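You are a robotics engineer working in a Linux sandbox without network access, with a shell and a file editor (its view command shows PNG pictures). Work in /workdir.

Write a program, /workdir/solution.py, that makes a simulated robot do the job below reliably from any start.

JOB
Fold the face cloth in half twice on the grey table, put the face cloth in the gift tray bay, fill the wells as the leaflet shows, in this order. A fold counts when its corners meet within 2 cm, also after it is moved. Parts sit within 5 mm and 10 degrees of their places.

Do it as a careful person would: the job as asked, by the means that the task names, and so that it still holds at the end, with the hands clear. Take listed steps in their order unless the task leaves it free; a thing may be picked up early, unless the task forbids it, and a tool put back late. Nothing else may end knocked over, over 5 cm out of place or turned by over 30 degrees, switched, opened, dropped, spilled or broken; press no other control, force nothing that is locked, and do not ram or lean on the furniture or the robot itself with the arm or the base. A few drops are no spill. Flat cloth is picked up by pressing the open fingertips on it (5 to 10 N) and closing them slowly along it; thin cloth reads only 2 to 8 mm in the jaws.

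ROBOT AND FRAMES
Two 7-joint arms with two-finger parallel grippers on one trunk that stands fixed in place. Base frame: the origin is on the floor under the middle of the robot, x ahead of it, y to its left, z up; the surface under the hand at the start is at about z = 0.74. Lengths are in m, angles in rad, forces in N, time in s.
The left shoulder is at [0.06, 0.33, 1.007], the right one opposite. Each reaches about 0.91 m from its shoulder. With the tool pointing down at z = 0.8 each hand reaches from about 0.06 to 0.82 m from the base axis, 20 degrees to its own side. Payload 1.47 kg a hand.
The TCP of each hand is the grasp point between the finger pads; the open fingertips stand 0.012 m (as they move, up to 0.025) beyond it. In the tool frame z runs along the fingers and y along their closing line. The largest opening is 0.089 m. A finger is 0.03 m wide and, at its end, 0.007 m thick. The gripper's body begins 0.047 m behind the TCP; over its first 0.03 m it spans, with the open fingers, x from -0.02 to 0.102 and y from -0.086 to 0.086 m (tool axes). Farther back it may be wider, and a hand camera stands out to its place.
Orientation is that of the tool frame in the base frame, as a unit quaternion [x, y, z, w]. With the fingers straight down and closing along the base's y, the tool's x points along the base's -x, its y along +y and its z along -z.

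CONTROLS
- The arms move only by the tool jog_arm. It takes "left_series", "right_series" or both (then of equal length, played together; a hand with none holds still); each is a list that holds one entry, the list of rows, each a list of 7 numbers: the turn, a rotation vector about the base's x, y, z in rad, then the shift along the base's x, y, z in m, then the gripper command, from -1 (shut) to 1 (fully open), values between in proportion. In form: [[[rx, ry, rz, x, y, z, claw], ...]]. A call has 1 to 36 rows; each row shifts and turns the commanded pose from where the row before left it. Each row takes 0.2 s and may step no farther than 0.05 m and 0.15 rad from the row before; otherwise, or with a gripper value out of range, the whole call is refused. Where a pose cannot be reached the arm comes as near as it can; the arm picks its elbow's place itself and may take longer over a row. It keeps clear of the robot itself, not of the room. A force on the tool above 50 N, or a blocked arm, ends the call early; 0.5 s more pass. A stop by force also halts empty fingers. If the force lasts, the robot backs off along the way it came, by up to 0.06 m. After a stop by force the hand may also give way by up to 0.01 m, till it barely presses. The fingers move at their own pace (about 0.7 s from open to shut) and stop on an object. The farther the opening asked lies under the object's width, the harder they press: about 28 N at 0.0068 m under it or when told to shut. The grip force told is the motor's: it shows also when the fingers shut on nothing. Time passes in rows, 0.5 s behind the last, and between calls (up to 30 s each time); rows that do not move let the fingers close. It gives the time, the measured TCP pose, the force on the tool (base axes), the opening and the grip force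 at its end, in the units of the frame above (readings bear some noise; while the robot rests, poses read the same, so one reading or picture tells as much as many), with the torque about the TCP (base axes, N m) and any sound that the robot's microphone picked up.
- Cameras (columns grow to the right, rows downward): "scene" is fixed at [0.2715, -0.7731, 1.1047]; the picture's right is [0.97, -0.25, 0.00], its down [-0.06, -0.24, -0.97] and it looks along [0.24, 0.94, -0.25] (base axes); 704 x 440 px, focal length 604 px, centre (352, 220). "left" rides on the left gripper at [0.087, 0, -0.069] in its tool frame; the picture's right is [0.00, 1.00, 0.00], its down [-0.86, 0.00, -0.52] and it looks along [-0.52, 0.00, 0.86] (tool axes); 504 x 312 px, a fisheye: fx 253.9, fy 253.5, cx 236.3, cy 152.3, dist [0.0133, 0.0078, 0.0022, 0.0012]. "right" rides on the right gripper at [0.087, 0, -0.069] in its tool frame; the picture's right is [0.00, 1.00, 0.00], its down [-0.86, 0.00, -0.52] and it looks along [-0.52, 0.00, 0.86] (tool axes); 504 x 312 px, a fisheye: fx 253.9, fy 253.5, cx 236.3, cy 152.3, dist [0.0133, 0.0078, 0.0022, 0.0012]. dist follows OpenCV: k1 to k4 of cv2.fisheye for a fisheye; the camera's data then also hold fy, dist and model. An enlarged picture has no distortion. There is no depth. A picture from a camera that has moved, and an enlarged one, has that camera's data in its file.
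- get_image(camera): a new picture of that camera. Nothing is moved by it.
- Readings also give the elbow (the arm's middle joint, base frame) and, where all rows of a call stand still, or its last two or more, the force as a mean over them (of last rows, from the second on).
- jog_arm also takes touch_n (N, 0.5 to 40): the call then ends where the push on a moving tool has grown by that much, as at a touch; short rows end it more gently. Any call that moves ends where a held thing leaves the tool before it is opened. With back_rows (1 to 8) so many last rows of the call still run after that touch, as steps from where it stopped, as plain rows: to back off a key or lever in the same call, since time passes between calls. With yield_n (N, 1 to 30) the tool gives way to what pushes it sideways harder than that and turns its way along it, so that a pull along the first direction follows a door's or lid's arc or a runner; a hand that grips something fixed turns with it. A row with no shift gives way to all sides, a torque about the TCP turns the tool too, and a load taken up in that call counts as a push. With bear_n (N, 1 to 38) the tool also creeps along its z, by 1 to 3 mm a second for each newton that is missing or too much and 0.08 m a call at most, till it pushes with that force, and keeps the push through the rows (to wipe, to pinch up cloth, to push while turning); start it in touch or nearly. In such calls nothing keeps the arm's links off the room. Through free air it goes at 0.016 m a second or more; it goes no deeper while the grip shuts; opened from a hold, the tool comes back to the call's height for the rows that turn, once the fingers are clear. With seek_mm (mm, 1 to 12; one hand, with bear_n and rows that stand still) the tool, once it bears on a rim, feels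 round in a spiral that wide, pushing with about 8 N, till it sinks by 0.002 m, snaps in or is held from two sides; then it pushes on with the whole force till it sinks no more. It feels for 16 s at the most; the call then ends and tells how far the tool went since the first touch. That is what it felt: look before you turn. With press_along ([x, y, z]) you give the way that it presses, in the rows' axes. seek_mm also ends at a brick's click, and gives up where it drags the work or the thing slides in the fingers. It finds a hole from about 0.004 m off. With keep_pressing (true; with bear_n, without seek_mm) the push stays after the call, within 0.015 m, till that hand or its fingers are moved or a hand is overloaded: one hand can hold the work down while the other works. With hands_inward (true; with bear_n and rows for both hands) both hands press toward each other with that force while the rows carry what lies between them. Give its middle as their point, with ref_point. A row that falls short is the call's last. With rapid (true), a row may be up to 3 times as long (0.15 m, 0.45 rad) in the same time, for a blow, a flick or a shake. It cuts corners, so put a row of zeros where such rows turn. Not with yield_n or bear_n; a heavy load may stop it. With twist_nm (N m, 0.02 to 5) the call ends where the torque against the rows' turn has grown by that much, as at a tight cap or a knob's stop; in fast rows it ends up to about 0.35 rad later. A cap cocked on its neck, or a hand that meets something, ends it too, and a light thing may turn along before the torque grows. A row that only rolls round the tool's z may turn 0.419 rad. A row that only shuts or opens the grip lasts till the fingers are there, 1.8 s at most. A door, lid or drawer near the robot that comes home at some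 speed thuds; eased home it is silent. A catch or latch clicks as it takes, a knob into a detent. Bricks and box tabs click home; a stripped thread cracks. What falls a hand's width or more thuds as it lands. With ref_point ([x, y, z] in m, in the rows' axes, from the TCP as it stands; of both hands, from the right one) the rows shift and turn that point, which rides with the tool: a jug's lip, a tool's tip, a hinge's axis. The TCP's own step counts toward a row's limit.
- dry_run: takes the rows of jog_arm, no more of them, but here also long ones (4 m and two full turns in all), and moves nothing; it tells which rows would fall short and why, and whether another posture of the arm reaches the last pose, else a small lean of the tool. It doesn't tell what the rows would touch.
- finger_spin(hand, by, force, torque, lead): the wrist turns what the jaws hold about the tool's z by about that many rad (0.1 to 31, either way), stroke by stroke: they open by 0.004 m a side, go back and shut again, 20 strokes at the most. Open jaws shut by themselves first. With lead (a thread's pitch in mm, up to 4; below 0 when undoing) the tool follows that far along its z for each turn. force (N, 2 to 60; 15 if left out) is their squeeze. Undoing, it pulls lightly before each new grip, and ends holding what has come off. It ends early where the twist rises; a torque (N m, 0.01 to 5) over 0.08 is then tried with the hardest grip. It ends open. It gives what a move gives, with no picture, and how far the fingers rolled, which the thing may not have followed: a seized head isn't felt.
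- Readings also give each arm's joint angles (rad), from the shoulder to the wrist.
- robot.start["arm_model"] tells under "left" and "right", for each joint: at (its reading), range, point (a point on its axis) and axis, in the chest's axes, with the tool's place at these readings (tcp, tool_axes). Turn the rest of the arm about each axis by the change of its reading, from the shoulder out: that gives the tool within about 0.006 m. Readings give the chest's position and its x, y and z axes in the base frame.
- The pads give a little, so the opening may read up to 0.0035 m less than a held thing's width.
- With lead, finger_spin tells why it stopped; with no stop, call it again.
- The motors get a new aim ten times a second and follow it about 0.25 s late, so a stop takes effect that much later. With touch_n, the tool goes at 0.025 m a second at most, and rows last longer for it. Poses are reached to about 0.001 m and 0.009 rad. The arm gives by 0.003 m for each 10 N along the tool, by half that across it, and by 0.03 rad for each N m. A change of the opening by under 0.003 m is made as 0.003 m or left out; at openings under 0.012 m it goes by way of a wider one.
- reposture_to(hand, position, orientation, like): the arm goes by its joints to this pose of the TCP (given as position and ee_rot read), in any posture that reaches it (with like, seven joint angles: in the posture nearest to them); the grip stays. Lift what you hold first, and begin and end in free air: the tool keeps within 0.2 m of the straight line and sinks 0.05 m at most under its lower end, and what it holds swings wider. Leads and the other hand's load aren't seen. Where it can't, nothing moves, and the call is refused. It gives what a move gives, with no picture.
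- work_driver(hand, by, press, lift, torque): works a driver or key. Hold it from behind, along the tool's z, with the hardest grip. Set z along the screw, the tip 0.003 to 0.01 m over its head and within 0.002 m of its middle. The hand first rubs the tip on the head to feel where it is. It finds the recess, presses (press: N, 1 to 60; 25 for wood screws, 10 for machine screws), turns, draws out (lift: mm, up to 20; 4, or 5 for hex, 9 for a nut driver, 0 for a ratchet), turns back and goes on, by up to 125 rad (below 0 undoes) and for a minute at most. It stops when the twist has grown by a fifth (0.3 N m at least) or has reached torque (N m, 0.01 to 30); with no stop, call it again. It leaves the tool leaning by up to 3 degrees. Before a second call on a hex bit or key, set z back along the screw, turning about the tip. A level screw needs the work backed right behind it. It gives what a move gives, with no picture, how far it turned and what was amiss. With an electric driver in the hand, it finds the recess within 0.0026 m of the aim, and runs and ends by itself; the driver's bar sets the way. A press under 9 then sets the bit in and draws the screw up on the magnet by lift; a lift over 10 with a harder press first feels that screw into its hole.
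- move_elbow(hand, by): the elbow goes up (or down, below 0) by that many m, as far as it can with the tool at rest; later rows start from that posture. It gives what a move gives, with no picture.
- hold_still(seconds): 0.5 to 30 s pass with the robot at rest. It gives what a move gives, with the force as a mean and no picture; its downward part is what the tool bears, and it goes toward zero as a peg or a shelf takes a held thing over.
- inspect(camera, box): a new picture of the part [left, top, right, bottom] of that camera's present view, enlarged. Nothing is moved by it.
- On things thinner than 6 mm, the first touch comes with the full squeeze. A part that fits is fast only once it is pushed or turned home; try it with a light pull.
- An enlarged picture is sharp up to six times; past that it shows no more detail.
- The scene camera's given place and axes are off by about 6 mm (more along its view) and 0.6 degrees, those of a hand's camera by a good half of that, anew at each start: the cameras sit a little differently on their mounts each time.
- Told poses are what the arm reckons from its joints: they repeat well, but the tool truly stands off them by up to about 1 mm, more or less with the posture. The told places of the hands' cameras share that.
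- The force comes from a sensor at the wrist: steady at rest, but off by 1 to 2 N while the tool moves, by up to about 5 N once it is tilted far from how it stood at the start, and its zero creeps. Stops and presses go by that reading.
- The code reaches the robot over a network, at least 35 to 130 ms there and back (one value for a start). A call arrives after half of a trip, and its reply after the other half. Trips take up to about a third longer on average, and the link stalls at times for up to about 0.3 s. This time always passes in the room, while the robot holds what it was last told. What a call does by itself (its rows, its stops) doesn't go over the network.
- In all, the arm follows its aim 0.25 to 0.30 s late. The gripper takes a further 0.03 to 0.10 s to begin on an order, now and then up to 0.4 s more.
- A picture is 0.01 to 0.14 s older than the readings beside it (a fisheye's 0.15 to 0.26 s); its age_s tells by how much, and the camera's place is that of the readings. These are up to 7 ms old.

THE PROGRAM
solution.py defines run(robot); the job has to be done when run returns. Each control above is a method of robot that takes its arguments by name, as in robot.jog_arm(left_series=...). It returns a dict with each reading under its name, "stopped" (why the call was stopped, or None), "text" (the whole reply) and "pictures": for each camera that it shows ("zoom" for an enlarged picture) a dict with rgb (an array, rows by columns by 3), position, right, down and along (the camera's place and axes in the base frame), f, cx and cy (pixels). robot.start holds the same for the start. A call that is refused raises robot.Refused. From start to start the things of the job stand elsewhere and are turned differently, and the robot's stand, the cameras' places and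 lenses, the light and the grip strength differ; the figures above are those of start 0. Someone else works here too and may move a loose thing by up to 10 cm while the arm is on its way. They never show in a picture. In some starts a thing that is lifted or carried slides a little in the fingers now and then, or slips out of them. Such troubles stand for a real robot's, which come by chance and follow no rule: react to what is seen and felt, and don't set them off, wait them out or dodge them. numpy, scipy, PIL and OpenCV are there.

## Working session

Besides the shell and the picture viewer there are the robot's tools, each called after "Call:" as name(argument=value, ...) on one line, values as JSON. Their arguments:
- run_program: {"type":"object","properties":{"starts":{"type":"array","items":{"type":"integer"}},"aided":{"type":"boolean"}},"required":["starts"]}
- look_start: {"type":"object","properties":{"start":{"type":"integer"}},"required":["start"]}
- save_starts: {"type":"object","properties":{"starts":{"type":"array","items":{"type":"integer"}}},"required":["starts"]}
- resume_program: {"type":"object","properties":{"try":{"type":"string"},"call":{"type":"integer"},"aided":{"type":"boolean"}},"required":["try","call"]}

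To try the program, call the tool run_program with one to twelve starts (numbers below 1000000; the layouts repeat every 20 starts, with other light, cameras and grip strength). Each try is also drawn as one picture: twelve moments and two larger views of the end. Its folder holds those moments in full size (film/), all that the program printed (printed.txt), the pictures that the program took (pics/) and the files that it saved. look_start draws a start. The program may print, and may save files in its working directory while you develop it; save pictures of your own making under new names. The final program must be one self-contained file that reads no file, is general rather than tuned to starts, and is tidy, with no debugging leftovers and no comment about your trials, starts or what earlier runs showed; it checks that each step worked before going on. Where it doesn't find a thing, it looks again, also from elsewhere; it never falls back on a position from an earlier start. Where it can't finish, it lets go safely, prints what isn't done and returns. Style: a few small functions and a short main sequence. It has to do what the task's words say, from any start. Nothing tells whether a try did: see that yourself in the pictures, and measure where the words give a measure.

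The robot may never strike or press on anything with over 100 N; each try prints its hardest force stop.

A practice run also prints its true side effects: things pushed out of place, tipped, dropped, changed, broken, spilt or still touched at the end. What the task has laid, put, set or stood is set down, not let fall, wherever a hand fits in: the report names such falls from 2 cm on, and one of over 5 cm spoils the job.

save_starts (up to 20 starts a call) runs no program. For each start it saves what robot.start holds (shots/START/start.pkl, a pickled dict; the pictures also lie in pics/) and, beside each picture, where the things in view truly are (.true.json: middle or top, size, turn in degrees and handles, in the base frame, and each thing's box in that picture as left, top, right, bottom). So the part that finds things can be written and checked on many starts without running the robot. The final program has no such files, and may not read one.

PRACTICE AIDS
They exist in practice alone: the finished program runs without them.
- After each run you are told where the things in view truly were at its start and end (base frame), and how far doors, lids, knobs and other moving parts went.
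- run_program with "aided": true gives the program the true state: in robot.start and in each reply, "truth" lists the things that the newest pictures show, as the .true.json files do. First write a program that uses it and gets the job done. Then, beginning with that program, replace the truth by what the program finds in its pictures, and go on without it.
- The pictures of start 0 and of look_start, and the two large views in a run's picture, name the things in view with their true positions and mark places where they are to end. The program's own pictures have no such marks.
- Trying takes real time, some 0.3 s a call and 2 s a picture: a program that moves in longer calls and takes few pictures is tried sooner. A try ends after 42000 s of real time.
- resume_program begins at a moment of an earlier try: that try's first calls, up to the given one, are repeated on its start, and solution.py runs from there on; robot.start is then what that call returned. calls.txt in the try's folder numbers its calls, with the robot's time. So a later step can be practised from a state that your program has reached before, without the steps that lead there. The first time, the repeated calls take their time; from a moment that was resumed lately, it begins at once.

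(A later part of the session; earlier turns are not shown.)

```bash
cd /workdir && cat src/c_see.py src/d_scene.py
```

```text
# ---------------------------------------------------------------- pictures

def camera_axes(picture):
    return np.array([picture["right"], picture["down"], picture["along"]], float).T


def without_cast(rgb):
    rgb = cv2.GaussianBlur(rgb.astype(np.float32), (0, 0), 1.0)
    most, least = rgb.max(2), rgb.min(2)
    grey = rgb[(most - least < 0.25 * most) & (most > 50) & (most < 245)]
    return rgb / np.median(grey / grey.mean(1, keepdims=True), axis=0) if len(grey) > 500 else rgb


def without_fingers(picture, tcp, turn, opening):
    """The picture with nan where the hand's own fingers are."""
    hidden = np.zeros(picture["rgb"].shape[:2], np.uint8)
    for side in (-1, 1):
        finger = [[x, side * (opening / 2 + y), tip_length(opening) - back] for x in (-0.02, 0.02)
                  for back, y in ((-0.004, -0.004), (-0.004, 0.012), (0.06, -0.004), (0.06, 0.04))]
        cv2.fillConvexPoly(hidden, cv2.convexHull(pixels(picture, tcp + finger @ turn.T).astype(np.int32)), 1)
    return dict(picture, rgb=np.where(hidden[..., None], np.float32("nan"), picture["rgb"]))


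def remounted(picture, error):
    """The picture with its camera shifted and turned on the mount by `error`."""
    body = picture["body"]
    return dict(picture, position=picture["position"] + body @ error[:3],
                axes=Rotation.from_rotvec(body @ error[3:]).as_matrix() @ picture["axes"])


def pixels(picture, points):
    seen = (points - picture["position"]) @ picture["axes"]
    return picture["f"] * seen[..., :2] / np.maximum(seen[..., 2:], 1e-4) + [picture["cx"], picture["cy"]]


def places(picture, uv, z):
    rays = at_height((uv - [picture["cx"], picture["cy"]]) / picture["f"], 1.0) @ picture["axes"].T
    return (picture["position"] + rays * (z - picture["position"][2]) / rays[..., 2:])[..., :2]


def colours(picture, xy, z):
    """The colours seen at a sheet of points at height z; nan outside the picture."""
    uv = pixels(picture, at_height(xy, z)).astype(np.float32)
    return cv2.remap(picture["rgb"], uv[..., 0], uv[..., 1], cv2.INTER_LINEAR, borderValue=(np.nan,) * 3)


def grid(middle, half):
    low, high = np.subtract(middle, half), np.add(middle, half)
    return np.stack(np.meshgrid(*(np.arange(a, b, MM) for a, b in zip(low, high)), indexing="ij"), -1)


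def roundness(pictures, xy, z, radius):
    """For each point of a grid, how well (up to 1) the pictures show a level circle round it at height z."""
    total, count = 0, 0
    for picture in pictures:
        dx, dy = np.gradient(colours(picture, xy, z), axis=(0, 1))
        edge = ((dx + 1j * dy) ** 2).sum(2)
        count, edge = count + np.isfinite(edge), np.nan_to_num(edge)
        total = total + edge / (abs(edge) + 60)
    edge = total / np.maximum(count, min(2, len(pictures)))
    span = np.arange(-int(radius / MM) - 4, int(radius / MM) + 5)
    offset = span[:, None] + 1j * span
    ring = np.exp(-0.5 * ((abs(offset) - radius / MM) / 1.1) ** 2)
    ring = ring / ring.sum() * np.exp(2j * np.angle(offset))
    return cv2.filter2D(edge.real, -1, ring.real) + cv2.filter2D(edge.imag, -1, ring.imag)


def tints(pictures, xy, z):
    """Hue, saturation and brightness that each picture shows at a grid of points at height z."""
    seen = [colours(picture, xy, z) for picture in pictures]
    return [(np.isfinite(rgb[..., 0]), *cv2.split(cv2.cvtColor(np.nan_to_num(rgb), cv2.COLOR_RGB2HSV))) for rgb in seen]


def share(sheets, radius, test):
    """For each point of the grid, the share of a ring round it whose tints pass a test."""
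    passed = sum(shown & test(*hsv) for shown, *hsv in sheets) / np.maximum(sum(shown for shown, *_ in sheets), min(2, len(sheets)))
    span = np.arange(-20, 21)
    ring = np.exp(-0.5 * (abs(span[:, None] + 1j * span) - radius / MM) ** 2)
    return cv2.filter2D(passed, -1, ring / ring.sum())


def peaks(score, xy, least):
    top = (score >= cv2.dilate(score, np.ones((25, 25)))) & (score > least)
    return xy[top][np.argsort(-score[top])]


def circle(picture, middle, z, radius):
    """The exact middle of a level circle near `middle`, from where the colour round it ends; or None."""
    rays = toward(np.arange(0, 360, 6.0))
    radii = np.arange(radius + 4 * MM, radius - 4 * MM, -0.2 * MM)
    terms = np.c_[rays, np.ones(len(rays))]
    for _ in range(3):
        seen = np.log(colours(picture, middle + rays[:, None] * radii[:, None], z) + 10)
        if np.isnan(seen).any():
            return None
        change = dist(seen, seen[:, :5].mean(1, keepdims=True))
        edge = radii[(change > np.minimum(0.5 * change.max(1, keepdims=True), 0.3)).argmax(1)]
        kept = np.ones(len(rays), bool)
        for _ in range(4):
            fit = np.linalg.lstsq(terms[kept], edge[kept], rcond=None)[0]
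            miss = abs(terms @ fit - edge)
            kept = miss < max(0.5 * MM, 2 * np.median(miss))
        middle = middle + fit[:2]
    return middle if np.median(miss) < 0.2 * MM + 0.03 * radius and abs(fit[2] - radius) < 2 * MM else None


# ---------------------------------------------------------------- tray, table and parts

Part = namedtuple("Part", "kind at")
CLOSE = 0.2  # parts and wells are sighted from the same distance, so that what is left of the camera's error cancels


def well_circle(well, filled):
    """Height and radius of the circle that a well shows: its rim, or the top of its part."""
    return (FLOOR + well.shape.height, well.shape.top) if filled else (FOAM, well.shape.width / 2 + 0.7 * MM)


def find_tray(picture, near, within, filled=()):
    """The tray's (x, y, angle) from the pattern of its wells, or None. Given a rough angle, half of them will do."""
    xy = grid(near[:2], within + 0.12)
    circles = [well_circle(well, well in filled) for well in WELLS]
    scores = {c: roundness([picture], xy, *c) for c in set(circles)}
    lenient = {c: cv2.dilate(score, np.ones((3, 3))) for c, score in scores.items()}
    local = np.array([well.at for well in WELLS])
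    angles = np.arange(0, 360, 1.5) if len(near) == 2 else near[2] + np.arange(-30, 31, 1.0)
    needed = 10 if len(near) == 2 else 5
    best, tray = 0, None
    for anchor in (1, 4):
        offsets = local - local[anchor]
        turned = offsets[:, :1, None] * toward(angles) + offsets[:, 1:, None] * toward(angles + 90)
        for start in peaks(scores[circles[anchor]], xy, 0.25)[:20]:
            cells = np.clip(np.rint((start + turned - xy[0, 0]) / MM).astype(int), 0, np.array(xy.shape[:2]) - 1)
            seen = np.array([lenient[c][cell[:, 0], cell[:, 1]] for c, cell in zip(circles, cells)])
            fits = seen.mean(0) * ((seen > 0.3).sum(0) >= needed)
            angle = angles[fits.argmax()]
            origin = on_tray(np.r_[start, angle], -local[anchor])
            if fits.max() > best and abs(origin - near[:2]).max() < within:
                best, tray = fits.max(), np.r_[origin, wrap(angle)]
    return tray


def search_tray(arms, filled=()):
    for spot in ((0.62, -0.1), (0.55, 0.1), (0.55, -0.35), (0.7, -0.2), (0.4, -0.1)):
        picture = arms.look("right", at_height(spot, FOAM), 0, 0.42, 0.28, lean=30, slant=10)
        tray = find_tray(picture, spot, 0.22, filled)
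        if tray is not None:
            return tray
    raise Trouble("the gift tray was not found")


def calibrate(arms, pictures, tray):
    """Finds how each camera really sits on its mount, from the wells' rims seen from several sides."""
    sightings = []
    for picture in pictures:
        seen = find_tray(picture, tray, 0.025)
        for well in WELLS if seen is not None else []:
            middle = circle(picture, on_tray(seen, well.at), *well_circle(well, False))
            if middle is not None:
                sightings.append((picture, well.at, pixels(picture, at_height(middle, FOAM))))

    def misfit(x):
        error = {"left": x[:6], "right": x[6:12]}
        misses = [pixels(remounted(p, error[p["hand"]]), at_height(on_tray(x[12:15], at), FOAM + x[15])) - uv
                  for p, at, uv in sightings]
        return np.r_[np.ravel(misses) / 0.5, x[:12] / np.tile([0.003] * 3 + [0.005] * 3, 2), x[15] / (0.5 * MM)]

    x = np.r_[np.zeros(12), tray, 0]
    for loss in ("soft_l1", "cauchy"):
        x = least_squares(misfit, x, loss=loss, f_scale=2, x_scale="jac").x
    arms.mount = {"left": x[:6], "right": x[6:12]}
    return x[12:15]


def front_edge(pictures, tray, nearest):
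    """The x of the table's front edge: the straight border just before the nearest part that all pictures agree on."""
    xy = grid((nearest - 0.04, tray[1] + 0.15), (0.04, 0.25))
    steps = [abs(np.gradient(np.log(colours(p, xy, TABLE).mean(2) + 10), axis=0)) for p in pictures]
    strength = np.ma.median(np.ma.median(np.ma.masked_invalid(steps), axis=2), axis=0).filled(0)
    return xy[gaussian_filter1d(strength, 1.5).argmax(), 0, 0]


def is_brown(hue, saturation, brightness):
    return (abs(wrap(hue - 15)) < 18) & (saturation > 0.3) & (brightness < 180)


def find_parts(pictures, xy, least=0.42):
    """The upright parts within a grid, the clearest first: round tops of the right colour, or a vial's brown shoulder."""
    soap, balm = (roundness(pictures, xy, TABLE + shape.height, shape.top) for shape in (SOAP, BALM))
    sides = tints(pictures, xy, TABLE + 0.018)
    scores = {kind: soap * (share(sides, 0.016, lambda h, s, v: (abs(wrap(h - hue)) < 12) & (s > 0.3)) > 0.4)
              for kind, hue in SOAP_HUES.items()}
    tops = tints(pictures, xy, TABLE + 0.066)
    scores["balm"] = balm * (share(tops, 0.005, lambda h, s, v: (s < 0.2) & (v > 120)) > 0.75)
    shoulders = tints(pictures, xy, TABLE + 0.044)
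    on, beside = (share(shoulders, radius, is_brown) for radius in (0.0105, 0.018))
    scores["vial"] = (1.5 * on - beside) * share(tops, 0.005, lambda h, s, v: (s < 0.25) | (v < 50))
    found = [(score[tuple(np.rint((at - xy[0, 0]) / MM).astype(int))] + (kind != "balm"), Part(kind, at))
             for kind, score in scores.items() for at in peaks(score, xy, least)]
    parts = []
    for _, part in sorted(found, key=lambda item: -item[0]):
        if all(dist(part.at, p.at) > (SHAPES[part.kind].width + SHAPES[p.kind].width) / 2 - 3 * MM for p in parts):
            parts.append(part)
    return parts


class Scene:
    """What is known of the table: the tray, the front edge, the loose parts and the wells filled so far."""

    def __init__(self, arms):
        self.arms, self.filled = arms, []
        arms.travel(left=REST["left"]._replace(opening=OPEN), right=Via(arms.pose("right")[0] + 0.03 * UP, None, OPEN))
        self.tray = search_tray(arms)
        pictures = self.overview()
        wells = at_height(on_tray(self.tray, (0, -0.02)), FOAM)
        close = [arms.look("right", wells, facing, CLOSE, 0.13) for facing in (90, 0, -90)]
        arms.travel(right=REST["right"])
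        between = at_height(self.tray[:2] + [-0.08, 0.1], FOAM)
        pictures += [arms.look("left", between, facing, 0.42, 0.28, 35, 15) for facing in (-90, -10)]
        arms.travel(left=REST["left"])
        self.tray = calibrate(arms, pictures + close, self.tray)
        pictures = [remounted(picture, arms.mount[picture["hand"]]) for picture in pictures]
        self.note_parts(pictures)
        self.edge = front_edge(pictures, self.tray, min([part.at[0] for part in self.parts] + [self.tray[0] - 0.2]))

    def overview(self):
        """Three pictures of the table before the tray, from different sides."""
        views = (((-0.17, 0.20), 0, 22, 5), ((-0.17, 0.08), 170, 8, -20), ((-0.16, 0.02), 80, 22, 5))
        return [self.arms.look("right", at_height(self.tray[:2] + shift, TABLE), facing, 0.4, 0.28, lean, slant)
                for shift, facing, lean, slant in views]

    def note_parts(self, pictures):
        wanted = [well.kind for well in WELLS if well not in self.filled]
        self.parts = []
        for part in find_parts(pictures, grid(self.tray[:2] + [-0.13, 0.17], (0.2, 0.38))):
            if part.kind in wanted and off_tray(self.tray, part.at) > 0:
                wanted.remove(part.kind)
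                self.parts.append(part)

    def standing(self, but=None):
        """Place, radius and top of each part, loose or in its well."""
        parts = [(p.at, SHAPES[p.kind], TABLE) for p in self.parts if p is not but]
        parts += [(on_tray(self.tray, well.at), well.shape, FLOOR) for well in self.filled]
        return [(at, shape.width / 2, ground + shape.height) for at, shape, ground in parts]
```

```bash
cd /workdir && cat src/e_parts.py src/z_main.py
```

```text
# ---------------------------------------------------------------- moving the parts

def hand_points(shape, turn, opening):
    """Points on the fingers and on the rim of the part between them, from the middle of the part's foot."""
    tips = (shape.height - shape.grip + 0.015 * turn[2, 0]) * UP
    fingers = [[x, side * (opening / 2 + out * (0.007 + 0.45 * up)), -up]
               for x in (-0.015, 0, 0.015) for side in (-1, 1) for out in (0, 1) for up in np.arange(0, 0.07, 0.015)]
    return tips + fingers @ turn.T, at_height(shape.width / 2 * toward(np.arange(0, 360, 30.0)), 0)


def best_facing(scene, part, lean, opening):
    """The facing that reaches a part and leaves the fingers most room beside the other parts and the tray."""
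    def merit(facing):
        turn = tool(facing, lean)
        points = at_height(part.at, TABLE) + hand_points(SHAPES[part.kind], turn, opening)[0]
        gaps = [np.maximum(off_tray(scene.tray, points[:, :2]), points[:, 2] - WALL)]
        gaps += [np.maximum(dist(points[:, :2], at) - radius, points[:, 2] - top) for at, radius, top in scene.standing(part)]
        reached = in_reach("right", tips_at(part.at, TABLE + SHAPES[part.kind].height, turn), turn)
        return reached + min(np.min(gaps), 0.012) - 3e-5 * abs(facing)
    return max(range(-70, 121, 10), key=merit)


def sight_part(scene, part, facing):
    """Where a part stands exactly, seen from straight above; None if it is not there."""
    shape = SHAPES[part.kind]
    top = TABLE + shape.height
    picture = scene.arms.look("right", at_height(part.at, top), facing, CLOSE, 0.06)
    for seen in find_parts([picture], grid(part.at, 0.045), 0.3):
        if seen.kind == part.kind and dist(seen.at, part.at) < 0.012:
            exact = circle(picture, seen.at, top - 0.012 * (shape is VIAL), shape.width / 2 - 0.7 * MM * (shape is SOAP))
            return seen.at if exact is None else exact
    return None


def holds(arms, shape):
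    return 0.6 * shape.width < arms.width("right") < shape.width + 0.004


def pick(scene, part, lean):
    """Takes a part with the right hand. Gives the place of its foot in the tool frame, or None."""
    arms, shape = scene.arms, SHAPES[part.kind]
    opening = arms.asked["right"] = shape.width + 0.014
    facing = best_facing(scene, part, lean, opening)
    turn = tool(facing, lean)
    at = sight_part(scene, part, facing)
    if at is None:
        return None
    grasp = tips_at(at + 0.006 * turn[2, 0] * toward(facing), TABLE + shape.height - shape.grip, turn, shape.width)
    above = Via(at_height(grasp[:2], TABLE + 0.115), turn)
    arms.move({"right": [above, Via(grasp + (shape.grip + 0.006) * UP), Via()]})
    if not arms.move({"right": [Via(grasp, turn)]}, touch_n=4):
        arms.move({"right": [Via(grasp, turn, 0.0), Via()]})
        if holds(arms, shape):
            scene.parts = [p for p in scene.parts if p is not part]
            tcp, turn = arms.pose("right")
            return (at_height(at, TABLE) - tcp) @ turn * [1, 0, 1]
    arms.move({"right": [Via(opening=opening), above]})
    return None


def foot_at(foot, xy, z, turn):
    return Via(at_height(xy, z) - turn @ foot, turn)


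def foot_place(arms, foot):
    tcp, turn = arms.pose("right")
    return tcp + turn @ foot


def low_route(scene, shape, start, end, turns):
    """The places of a carried part's foot, one for each of the hand's turns, on the lowest way past all else."""
    points = np.array([np.vstack(hand_points(shape, turn, shape.width)) for turn in turns])
    share = np.linspace(0, 1, len(turns))[:, None]
    routes = []
    for bend in np.arange(-0.1, 0.11, 0.02):
        for skew in (0.6, 1, 1.7):
            line = start + share * (end - start) + bend * np.sin(np.pi * share ** skew) * toward(heading(end - start) + 90)
            xy = line[:, None] + points[..., :2]
            tops = [np.where(off_tray(scene.tray, xy) < 0.008, WALL, TABLE - 0.004)]
            tops += [np.where(dist(xy, at) < radius + 0.008, top, 0) for at, radius, top in scene.standing()]
            z = maximum_filter1d((np.max(tops, 0) - points[..., 2]).max(1), 3) + 0.01
            cost = dist(line[1:], line[:-1]) @ (z[1:] - TABLE + 0.02) + (line[1:-1, 0] < scene.edge + 0.05).sum() * MM
            routes.append((cost, np.c_[line, z]))
    return min(routes, key=lambda route: route[0])[1]


def carry(scene, shape, foot, xy, turn):
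    """Brings the held part low over xy, where a slip does least harm. Tells whether it is still held."""
    arms = scene.arms
    start = foot_place(arms, foot)[:2]
    count = 5 + int(dist(start, xy) / 0.022)
    turns = [tool(*angles) for angles in np.linspace(facing_and_lean(arms.pose("right")[1]), facing_and_lean(turn), count)]
    way = [foot_at(foot, place[:2], place[2], t) for place, t in zip(low_route(scene, shape, start, xy, turns), turns)]
    return not arms.move({"right": [way[0], *way, Via()]}, step=0.035) and holds(arms, shape)


def let_go(arms, shape):
    tcp, _ = arms.pose("right")
    arms.move({"right": [Via(opening=shape.width + 0.007), Via(), Via(at_height(tcp[:2], TABLE + 0.12))]})


def set_down(scene, kind, foot, xy):
    """Stands the held part on the table. Tells whether it got there."""
    arms, shape = scene.arms, SHAPES[kind]
    turn = arms.pose("right")[1]
    arrived = carry(scene, shape, foot, xy, turn)
    if arrived:
        arms.move({"right": [foot_at(foot, xy, TABLE - 0.006, turn)]}, touch_n=3)
        scene.parts.append(Part(kind, xy))
    let_go(arms, shape)
    return arrived


def free_spot(scene, near, below_y=np.inf):
    """A roomy place on the table before the tray, and not far from `near`."""
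    xy = grid((scene.edge + 0.1, scene.tray[1] + 0.08), (0.07, 0.16))[::4, ::4].reshape(-1, 2)
    room = [dist(xy, at) - radius for at, radius, _ in scene.standing()]
    room += [off_tray(scene.tray, xy), below_y - xy[:, 1] + 0.045]
    return xy[(np.minimum(np.min(room, 0), 0.045) - 0.03 * dist(xy, near)).argmax()]


def sight_well(scene, well, facing):
    """Where an empty well lies exactly, after bringing the tray's place up to date; None if it is not seen there."""
    picture = scene.arms.look("right", at_height(on_tray(scene.tray, well.at), FOAM), facing, CLOSE, 0.13)
    tray = find_tray(picture, scene.tray, 0.025, scene.filled)
    if tray is None:
        return None
    scene.tray = tray
    return circle(picture, on_tray(tray, well.at), *well_circle(well, False))


def insert(arms, foot, xy, turn):
    """Lowers the held part into a well, feeling for it if it meets the rim. Tells whether it is in."""
    arms.move({"right": [foot_at(foot, xy, FOAM + 0.01, turn), Via()]}, step=0.02)
    miss = xy - foot_place(arms, foot)[:2]
    tcp, turn = arms.pose("right")
    over = tcp + at_height(miss, -0.002)
    arms.move({"right": [Via(over, turn), Via(over - (FOAM + 0.01 - FLOOR) * UP)]}, touch_n=3)
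    if foot_place(arms, foot)[2] > FLOOR + 0.007:
        arms.move({"right": [Via()] * 3}, bear_n=6, seek_mm=5, press_along=[0, 0, -1])
    return foot_place(arms, foot)[2] < FLOOR + 0.007


def fill(scene, well):
    """One attempt to bring a part into its well. Tells whether it is in."""
    arms, facing = scene.arms, (scene.tray[2] + 90) % 180 - 90
    parts = [p for p in scene.parts if p.kind == well.kind]
    xy = sight_well(scene, well, facing) if parts else None
    if xy is None:
        return False
    part = min(parts, key=lambda p: dist(p.at, xy))
    lean = max(least_lean("right", xy, FLOOR + 0.03, facing),
               least_lean("right", part.at, TABLE + 0.03, outward("right", part.at)))
    foot = pick(scene, part, lean)
    if foot is None:
        return False
    arrived = carry(scene, well.shape, foot, xy, tool(facing, lean))
    if arrived and not insert(arms, foot, xy, tool(facing, lean)):
        set_down(scene, well.kind, foot, free_spot(scene, xy))
        return False
    let_go(arms, well.shape)
    return arrived


def fill_wells(scene):
    for well in WELLS:
        for _ in range(2):
            if fill(scene, well):
                scene.filled.append(well)
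                break
            scene.arms.asked["right"] = OPEN
            scene.tray = search_tray(scene.arms, scene.filled)
            scene.note_parts(scene.overview())
        else:
            print("not done: the well of a", well.kind)


def clear_room(scene, below_y):
    """Moves the parts that would stand in the way of the folding further to the right."""
    for _ in range(8):
        in_way = [p for p in scene.parts if p.at[1] > below_y + 0.06 * (SHAPES[p.kind] is SOAP)]
        if not in_way:
            return
        part = min(in_way, key=lambda p: p.at[1])
        foot = pick(scene, part, least_lean("right", part.at, TABLE + 0.03, outward("right", part.at)))
        if foot is None or not set_down(scene, part.kind, foot, free_spot(scene, part.at, below_y - 0.01)):
            scene.arms.asked["right"] = OPEN
            scene.note_parts(scene.overview())
def run(robot):
    arms = Arms(robot)
    scene = Scene(arms)
    fill_wells(scene)
```

```bash
cd /workdir && cat src/f_cloth.py
```

```text
# ---------------------------------------------------------------- seeing the cloth

SIDE = 0.275
Corner = namedtuple("Corner", "at inward index doubt")
Patch = namedtuple("Patch", "middle along length width fill")


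def cloth_outline(picture, near, within, z=TABLE + 0.004):
    """The outline of the largest yellow patch: anticlockwise, a point for each mm. None if there is no large one."""
    xy = grid(near, within)
    red, green, blue = np.moveaxis(np.nan_to_num(colours(picture, xy, z)), 2, 0)
    yellow = (red - blue > 0.28 * (red + 10)) & (green - blue > 0.62 * (red - blue)) & (green - blue < 1.15 * (red - blue))
    mask = cv2.morphologyEx(yellow.astype(np.uint8), cv2.MORPH_CLOSE, np.ones((3, 3)))
    contour = max(cv2.findContours(mask, cv2.RETR_EXTERNAL, cv2.CHAIN_APPROX_NONE)[0], key=cv2.contourArea, default=None)
    if contour is None or cv2.contourArea(contour) < 3000:
        return None
    line = gaussian_filter1d(xy[contour[:, 0, 1], contour[:, 0, 0]], 1.5, axis=0, mode="wrap")
    line = line[::int(np.sign(cross(line, np.roll(line, -1, 0)).sum()))]
    length = np.cumsum(dist(line, np.roll(line, 1, 0)))
    return np.transpose([np.interp(np.arange(0, length[-1], MM), length, c, period=length[-1]) for c in line.T])


def straight(points):
    """Middle, direction and roughness of a run of points."""
    middle = points.mean(0)
    _, spread, axes = np.linalg.svd(points - middle, full_matrices=False)
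    return middle, axes[0] * np.sign(axes[0] @ (points[-1] - points[0])), spread[1] / np.sqrt(len(points))


def find_corners(outline):
    """The corners of an outline. The cloth's own are sharp and square with straight sides: they leave little doubt."""
    def opening(u, v):
        return np.degrees(np.arctan2(cross(u, v), (u * v).sum(-1))) % 360

    angles = opening(np.roll(outline, -18, 0) - outline, np.roll(outline, 18, 0) - outline)
    corners = []
    for index in np.flatnonzero((angles < 135) & (-angles == maximum_filter1d(-angles, 31, mode="wrap"))):
        (p, u, rough_u), (q, v, rough_v) = (straight(outline[(index + way * np.arange(6, 45)) % len(outline)]) for way in (1, -1))
        if 25 < opening(u, v) < 150:
            tip = p + u * cross(q - p, v) / cross(u, v)
            blunt = dist(outline, tip).min()
            doubt = abs(opening(u, v) - 90) / 15 + blunt / 0.004 + max(rough_u, rough_v) / MM
            corners.append(Corner(tip if blunt < 0.006 else outline[index], heading(u + v), index, doubt))
    return corners


def corner_near(outline, xy, within):
    corners = [c for c in find_corners(outline) if dist(c.at, xy) < within] if outline is not None else []
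    return min(corners, key=lambda c: c.doubt, default=None)


def corner_pair(outline):
    """Two of the cloth's own corners with their whole edge lying open, the cloth to the left of it; or None."""
    corners = [c for c in find_corners(outline) if c.doubt < 2.6]
    pairs = [(a, b) for a in corners for b in corners
             if 0.88 < (b.index - a.index) % len(outline) * MM / SIDE < 1.15 and dist(a.at, b.at) > 0.7 * SIDE]
    return min(pairs, key=lambda p: p[0].doubt + p[1].doubt + abs(wrap(heading(p[1].at - p[0].at) - 80)) / 45, default=None)


def as_patch(outline, along):
    """The rectangle that an outline fits, measured along the side that is nearest to a direction."""
    steps = np.roll(outline, -10, 0) - outline
    angle = np.degrees(np.angle(np.sum((steps[:, 0] + 1j * steps[:, 1]) ** 4))) / 4
    angle += 90 * np.round(wrap(along - angle) / 90)
    axes = toward(np.array([angle, angle + 90]))
    low, high = np.percentile(outline @ axes.T, [6, 94], axis=0)
    area = cross(outline, np.roll(outline, -1, 0)).sum() / 2
    return Patch((low + high) / 2 @ axes, angle, *(high - low), area / np.prod(np.ptp(outline @ axes.T, axis=0)))


def look_at_cloth(scene, near):
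    """The cloth's outline from straight above. It is looked for round `near`, then further afield."""
    arms = scene.arms
    arms.asked["left"] = OPEN
    for shift in ((0, 0), (0, 0.2), (0.15, 0), (0, -0.2)):
        spot = np.add(near, shift)
        for _ in range(2):
            picture = arms.look("left", at_height(spot, TABLE), outward("left", spot) / 2, 0.42, 0.28, 25, 5)
            outline = cloth_outline(picture, spot, 0.27)
            if outline is None or abs(outline - spot).max() < 0.22:
                break
            spot = (outline.min(0) + outline.max(0)) / 2
        if outline is not None:
            return outline
    raise Trouble("the face cloth was not found")


# ---------------------------------------------------------------- folding the cloth

CORNER_INSET, CORNER_GAP = 0.02, 0.04
CORNER_LEAN = {"left": 0, "right": 30}
CORNER_BACK = {"left": (0.021, 0.012), "right": (0.038, 0.0105)}
MIDDLE_GAP, MIDDLE_SHIFT = 0.05, (0.004, 0.0)
SPINE_GAP, SPINE_INSET = 0.05, 0.015


def fingers_at(xy, height, turn, opening=None):
    """The Via that puts the lowest edge of the fingertips over xy, at a height above the table."""
    low_edge = 0.012 * unit(turn[:2, 0]) * (turn[2, 0] > 0.15)
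    return Via(tips_at(xy + low_edge, TABLE + height, turn, opening or 0.01), turn, opening)


def reaching(hand, xy, height, facing, lean=0):
    """A turn of the hand, leaning at least by `lean`, in which it reaches a place."""
    return tool(facing, max(lean, least_lean(hand, xy + 0.012 * toward(facing), TABLE + height, facing)))


def pinch(arms, hand, xy, turn, gap, force=7, top=0.012):
    """Presses the open fingertips on the cloth and closes them along it. Tells whether cloth is in the jaws."""
    arms.move({hand: [fingers_at(xy, top + 0.03, turn, gap), fingers_at(xy, top, turn, gap), Via()]})
    arms.move({hand: [fingers_at(xy, -0.01, turn, gap)]}, touch_n=5)
    arms.move({hand: [Via(), Via(opening=0.0), Via()]}, bear_n=force, press_along=[0, 0, -1])
    return has_cloth(arms, hand)


def has_cloth(arms, hand):
    return arms.width(hand) > 0.0012


def release(arms, hands, gap):
    arms.move({hand: [Via(opening=gap), Via(), Via(arms.pose(hand)[0] + 0.09 * UP)] for hand in hands})


def release_ahead(arms, gap, ahead):
    """Opens the left hand so that only the finger ahead moves: the other one would drag the cloth along."""
    tcp = arms.pose("left")[0]
    way = [Via(tcp + at_height(share * gap / 2 * ahead, 0.004 * share), None, opening)
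           for share, opening in ((0.3, None), (0.6, 0.45 * gap), (0.9, 0.75 * gap), (0.9, gap))]
    arms.move({"left": way + [Via(), Via(way[-1].tcp + 0.06 * UP)]})


def drag(scene, outline, about, shift, twist):
    """Slides the cloth by its leading part, so that the point `about` moves by `shift` and the rest trails flat."""
    arms, contour = scene.arms, outline.astype(np.float32)
    spots = grid(outline.mean(0), 0.15)[::5, ::5].reshape(-1, 2)
    depth = np.array([cv2.pointPolygonTest(contour, tuple(spot), True) for spot in spots])
    start = spots[((spots - about) @ unit(shift) - 3 * np.maximum(0.035 - depth, 0)).argmax()]
    end = about + shift + dist(start, about) * toward(heading(start - about) + twist)
    end[0] = max(end[0], scene.edge + 0.04)
    facing = heading(end - start) % 180 - 90
    turn = reaching("left", start, 0, facing)
    arms.travel(left=fingers_at(start, 0.12, turn, 0.05))
    if pinch(arms, "left", start, turn, 0.05, top=0.04):
        arms.move({"left": [fingers_at(start + 0.1 * (end - start), 0.03, turn),
                            fingers_at(end, 0.025, reaching("left", end, 0, facing + twist))]}, step=0.035)
    release(arms, ["left"], 0.05)
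    return outline.mean(0) + end - start


def corner_turn(hand, xy, height, angle=90, lean=0):
    """How a hand stands at its end of an edge that runs at `angle`: it closes along its corner's diagonal."""
    return reaching(hand, xy, height, angle - (135 if hand == "left" else 45), max(lean, CORNER_LEAN[hand]))


def corner_hold(hand, xy, height, angle=90, lean=0, opening=None):
    return fingers_at(xy, height, corner_turn(hand, xy, height, angle, lean), opening)


def can_take(scene, right, left):
    angle = heading(left.at - right.at)
    return (abs(wrap(angle - 85)) < 30 and off_tray(scene.tray, right.at) > 0.04 and
            all(corner.at[0] > scene.edge + 0.02 and
                facing_and_lean(corner_turn(hand, corner.at + CORNER_INSET * toward(corner.inward), 0, angle))[1] < 50
                for hand, corner in (("right", right), ("left", left))))


def take_corners(arms, right, left):
    """Pinches up a corner with each hand, after a close look at it. Tells whether both are held."""
    corners, angle = {"right": right, "left": left}, heading(left.at - right.at)
    arms.travel(**{hand: corner_hold(hand, c.at, 0.14, angle, opening=CORNER_GAP) for hand, c in corners.items()})
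    arms.move({hand: [corner_hold(hand, c.at + CORNER_INSET * toward(c.inward), 0.055, angle, opening=CORNER_GAP), Via()]
               for hand, c in corners.items()})
    for hand, corner in corners.items():
        picture = arms.picture(hand, at_height(corner.at, TABLE), 0.08)
        corner = corner_near(cloth_outline(picture, corner.at, 0.1), corner.at, 0.02)
        if corner is None:
            return False
        xy = corner.at + CORNER_INSET * toward(corner.inward)
        if not pinch(arms, hand, xy, corner_turn(hand, xy, 0, angle), CORNER_GAP):
            return False
    return True


def first_fold(scene, start):
    """Hangs the cloth from two corners, lays its lower half on the table from `start` toward the robot and brings
    the held corners down on the lower ones. Tells whether all of that went through."""
    arms, span = scene.arms, 0.75 * SIDE

    def along(*stations, lean=0):
        return {hand: [corner_hold(hand, start + [x, span * (hand == "left")], height, lean=lean) for x, height in stations]
                for hand in SHOULDER}

    def held():
        return all(has_cloth(arms, hand) for hand in SHOULDER)

    rise = {hand: [Via(arms.pose(hand)[0] + 0.03 * UP)] + way for hand, way in along((0, 0.15), (0.03, 0.29)).items()}
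    if arms.move(rise, step=0.04) or not held():
        return False
    before = arms.pose("left")[0]
    taut = arms.move({"left": [Via(before + [0, 0.07, 0])]}, touch_n=2)
    span += arms.pose("left")[0][1] - before[1] - 0.005
    if not taut or not held() or arms.move(along((0.04, 0.255), (-0.04, 0.21), (-0.11, 0.15), (-0.185, 0.085)), step=0.03):
        return False
    if arms.move(along((-0.14, 0.095), (-0.11, 0.09), (-0.11, 0.09), lean=15), step=0.03) or not held():
        return False
    lower = {}
    for hand in SHOULDER:
        xy = start + [0.015, span + 0.014 if hand == "left" else -0.014]
        corner = corner_near(cloth_outline(arms.picture(hand, at_height(xy, TABLE), 0.1), xy, 0.1), xy, 0.05)
        if corner is None:
            return False
        lower[hand] = corner.at
    angle = heading(lower["left"] - lower["right"])
    ahead = toward(angle - 90)
    goal = {hand: lower[hand] - back * ahead + inward * toward(angle) * (1 if hand == "right" else -1)
            for hand, (back, inward) in CORNER_BACK.items()}
    slack = span - dist(*goal.values())
    goal = {hand: xy + min(slack + 0.006, 0) / 2 * toward(angle) * (1 if hand == "left" else -1) for hand, xy in goal.items()}
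    stopped = arms.move({hand: [corner_hold(hand, goal[hand] - back * ahead, height, angle)
                                for back, height in ((0.025, 0.06), (0.005, 0.03), (0, 0.012))] for hand in goal}, step=0.025)
    return not stopped and held()


def lay(arms, end, ahead, turn, floor=0.0):
    """Lays the cloth that hangs by its spine from the left hand: the open ends trail, and the spine goes to `end`."""
    stations = ((0.16, 0.14), (0.115, 0.1), (0.03, 0.035), (0, 0.018))
    return not arms.move({"left": [fingers_at(end - back * ahead, floor + height, turn) for back, height in stations]},
                         step=0.03) and has_cloth(arms, "left")


def second_fold(scene, strip):
    """Lifts the strip by its middle, so that its halves hang together, and lays them down."""
    arms, ahead = scene.arms, -toward(strip.along)
    turn = tool(strip.along - 90)
    middle = strip.middle - MIDDLE_SHIFT[0] * ahead + MIDDLE_SHIFT[1] * toward(strip.along - 90)
    arms.travel(left=fingers_at(middle, 0.1, turn, MIDDLE_GAP))
    if not pinch(arms, "left", middle, turn, MIDDLE_GAP, top=0.02):
        return False
    end = np.array([scene.edge + 0.11, middle[1] - 0.06])
    if arms.move({"left": [fingers_at(middle, 0.06, turn), fingers_at(middle, 0.16, turn)]}, step=0.03):
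        return False
    return has_cloth(arms, "left") and lay(arms, end, toward(-90), tool(0))


def into_bay(scene, square):
    """Hangs the folded cloth from its spine and lays it in the bay."""
    arms, ahead = scene.arms, toward(scene.tray[2] - 90)
    start = square.middle - toward(square.along) * (square.length / 2 - SPINE_INSET)
    end = on_tray(scene.tray, BAY_MIDDLE) + ahead * (square.length / 2 - 0.025)
    lean = least_lean("left", end + [0.012, 0], TABLE + 0.08, scene.tray[2])
    turn, there = tool(square.along - 90, lean), tool(scene.tray[2], lean)
    arms.reposture("left", fingers_at(start, 0.22, turn, SPINE_GAP))
    if not pinch(arms, "left", start, turn, SPINE_GAP, top=0.04):
        return False
    way = [fingers_at(start + s * toward(square.along), height, turn) for s, height in ((0.01, 0.05), (0.06, 0.12), (0.08, 0.18))]
    way += [fingers_at(end - 0.2 * ahead - [0.03, 0], 0.18, there), fingers_at(end - 0.17 * ahead, 0.16, there)]
    return not arms.move({"left": way}, step=0.03) and has_cloth(arms, "left") and lay(arms, end, ahead, there, FLOOR - TABLE)


def fold_cloth(scene):
    arms = scene.arms
    start = np.array([scene.edge + 0.145, scene.tray[1] + 0.355])
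    clear_room(scene, start[1] - 0.12)
    arms.travel(right=REST["right"]._replace(opening=OPEN))
    near = start + [0.06, 0.04]
    for _ in range(4):
        outline = look_at_cloth(scene, near)
        pair = corner_pair(outline)
        if pair and can_take(scene, *pair):
            done = take_corners(arms, *pair) and first_fold(scene, start)
            release(arms, SHOULDER, CORNER_GAP + 0.01)
            arms.travel(right=REST["right"], left=Via())
            near = start + [-0.05, 0.12]
            if done:
                break
        elif pair:
            twist = np.clip(wrap(80 - heading(pair[1].at - pair[0].at)), -45, 45)
            near = drag(scene, outline, pair[0].at, start + [-0.01, -0.015] - pair[0].at, twist)
        else:
            near = drag(scene, outline, outline.mean(0), np.array([-0.06, 0.11]), 0)
    else:
        raise Trouble("the first fold")
    finish(scene, near)


def finish(scene, near):
    arms = scene.arms
    strip = as_patch(look_at_cloth(scene, near), 90)
    second_fold(scene, strip)
    release_ahead(arms, MIDDLE_GAP, toward(-90))
    square = as_patch(look_at_cloth(scene, strip.middle), 90)
    into_bay(scene, square)
    release_ahead(arms, 0.036, toward(scene.tray[2] - 90))
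    as_patch(look_at_cloth(scene, on_tray(scene.tray, BAY_MIDDLE)), 90)
    arms.travel(left=REST["left"])
```

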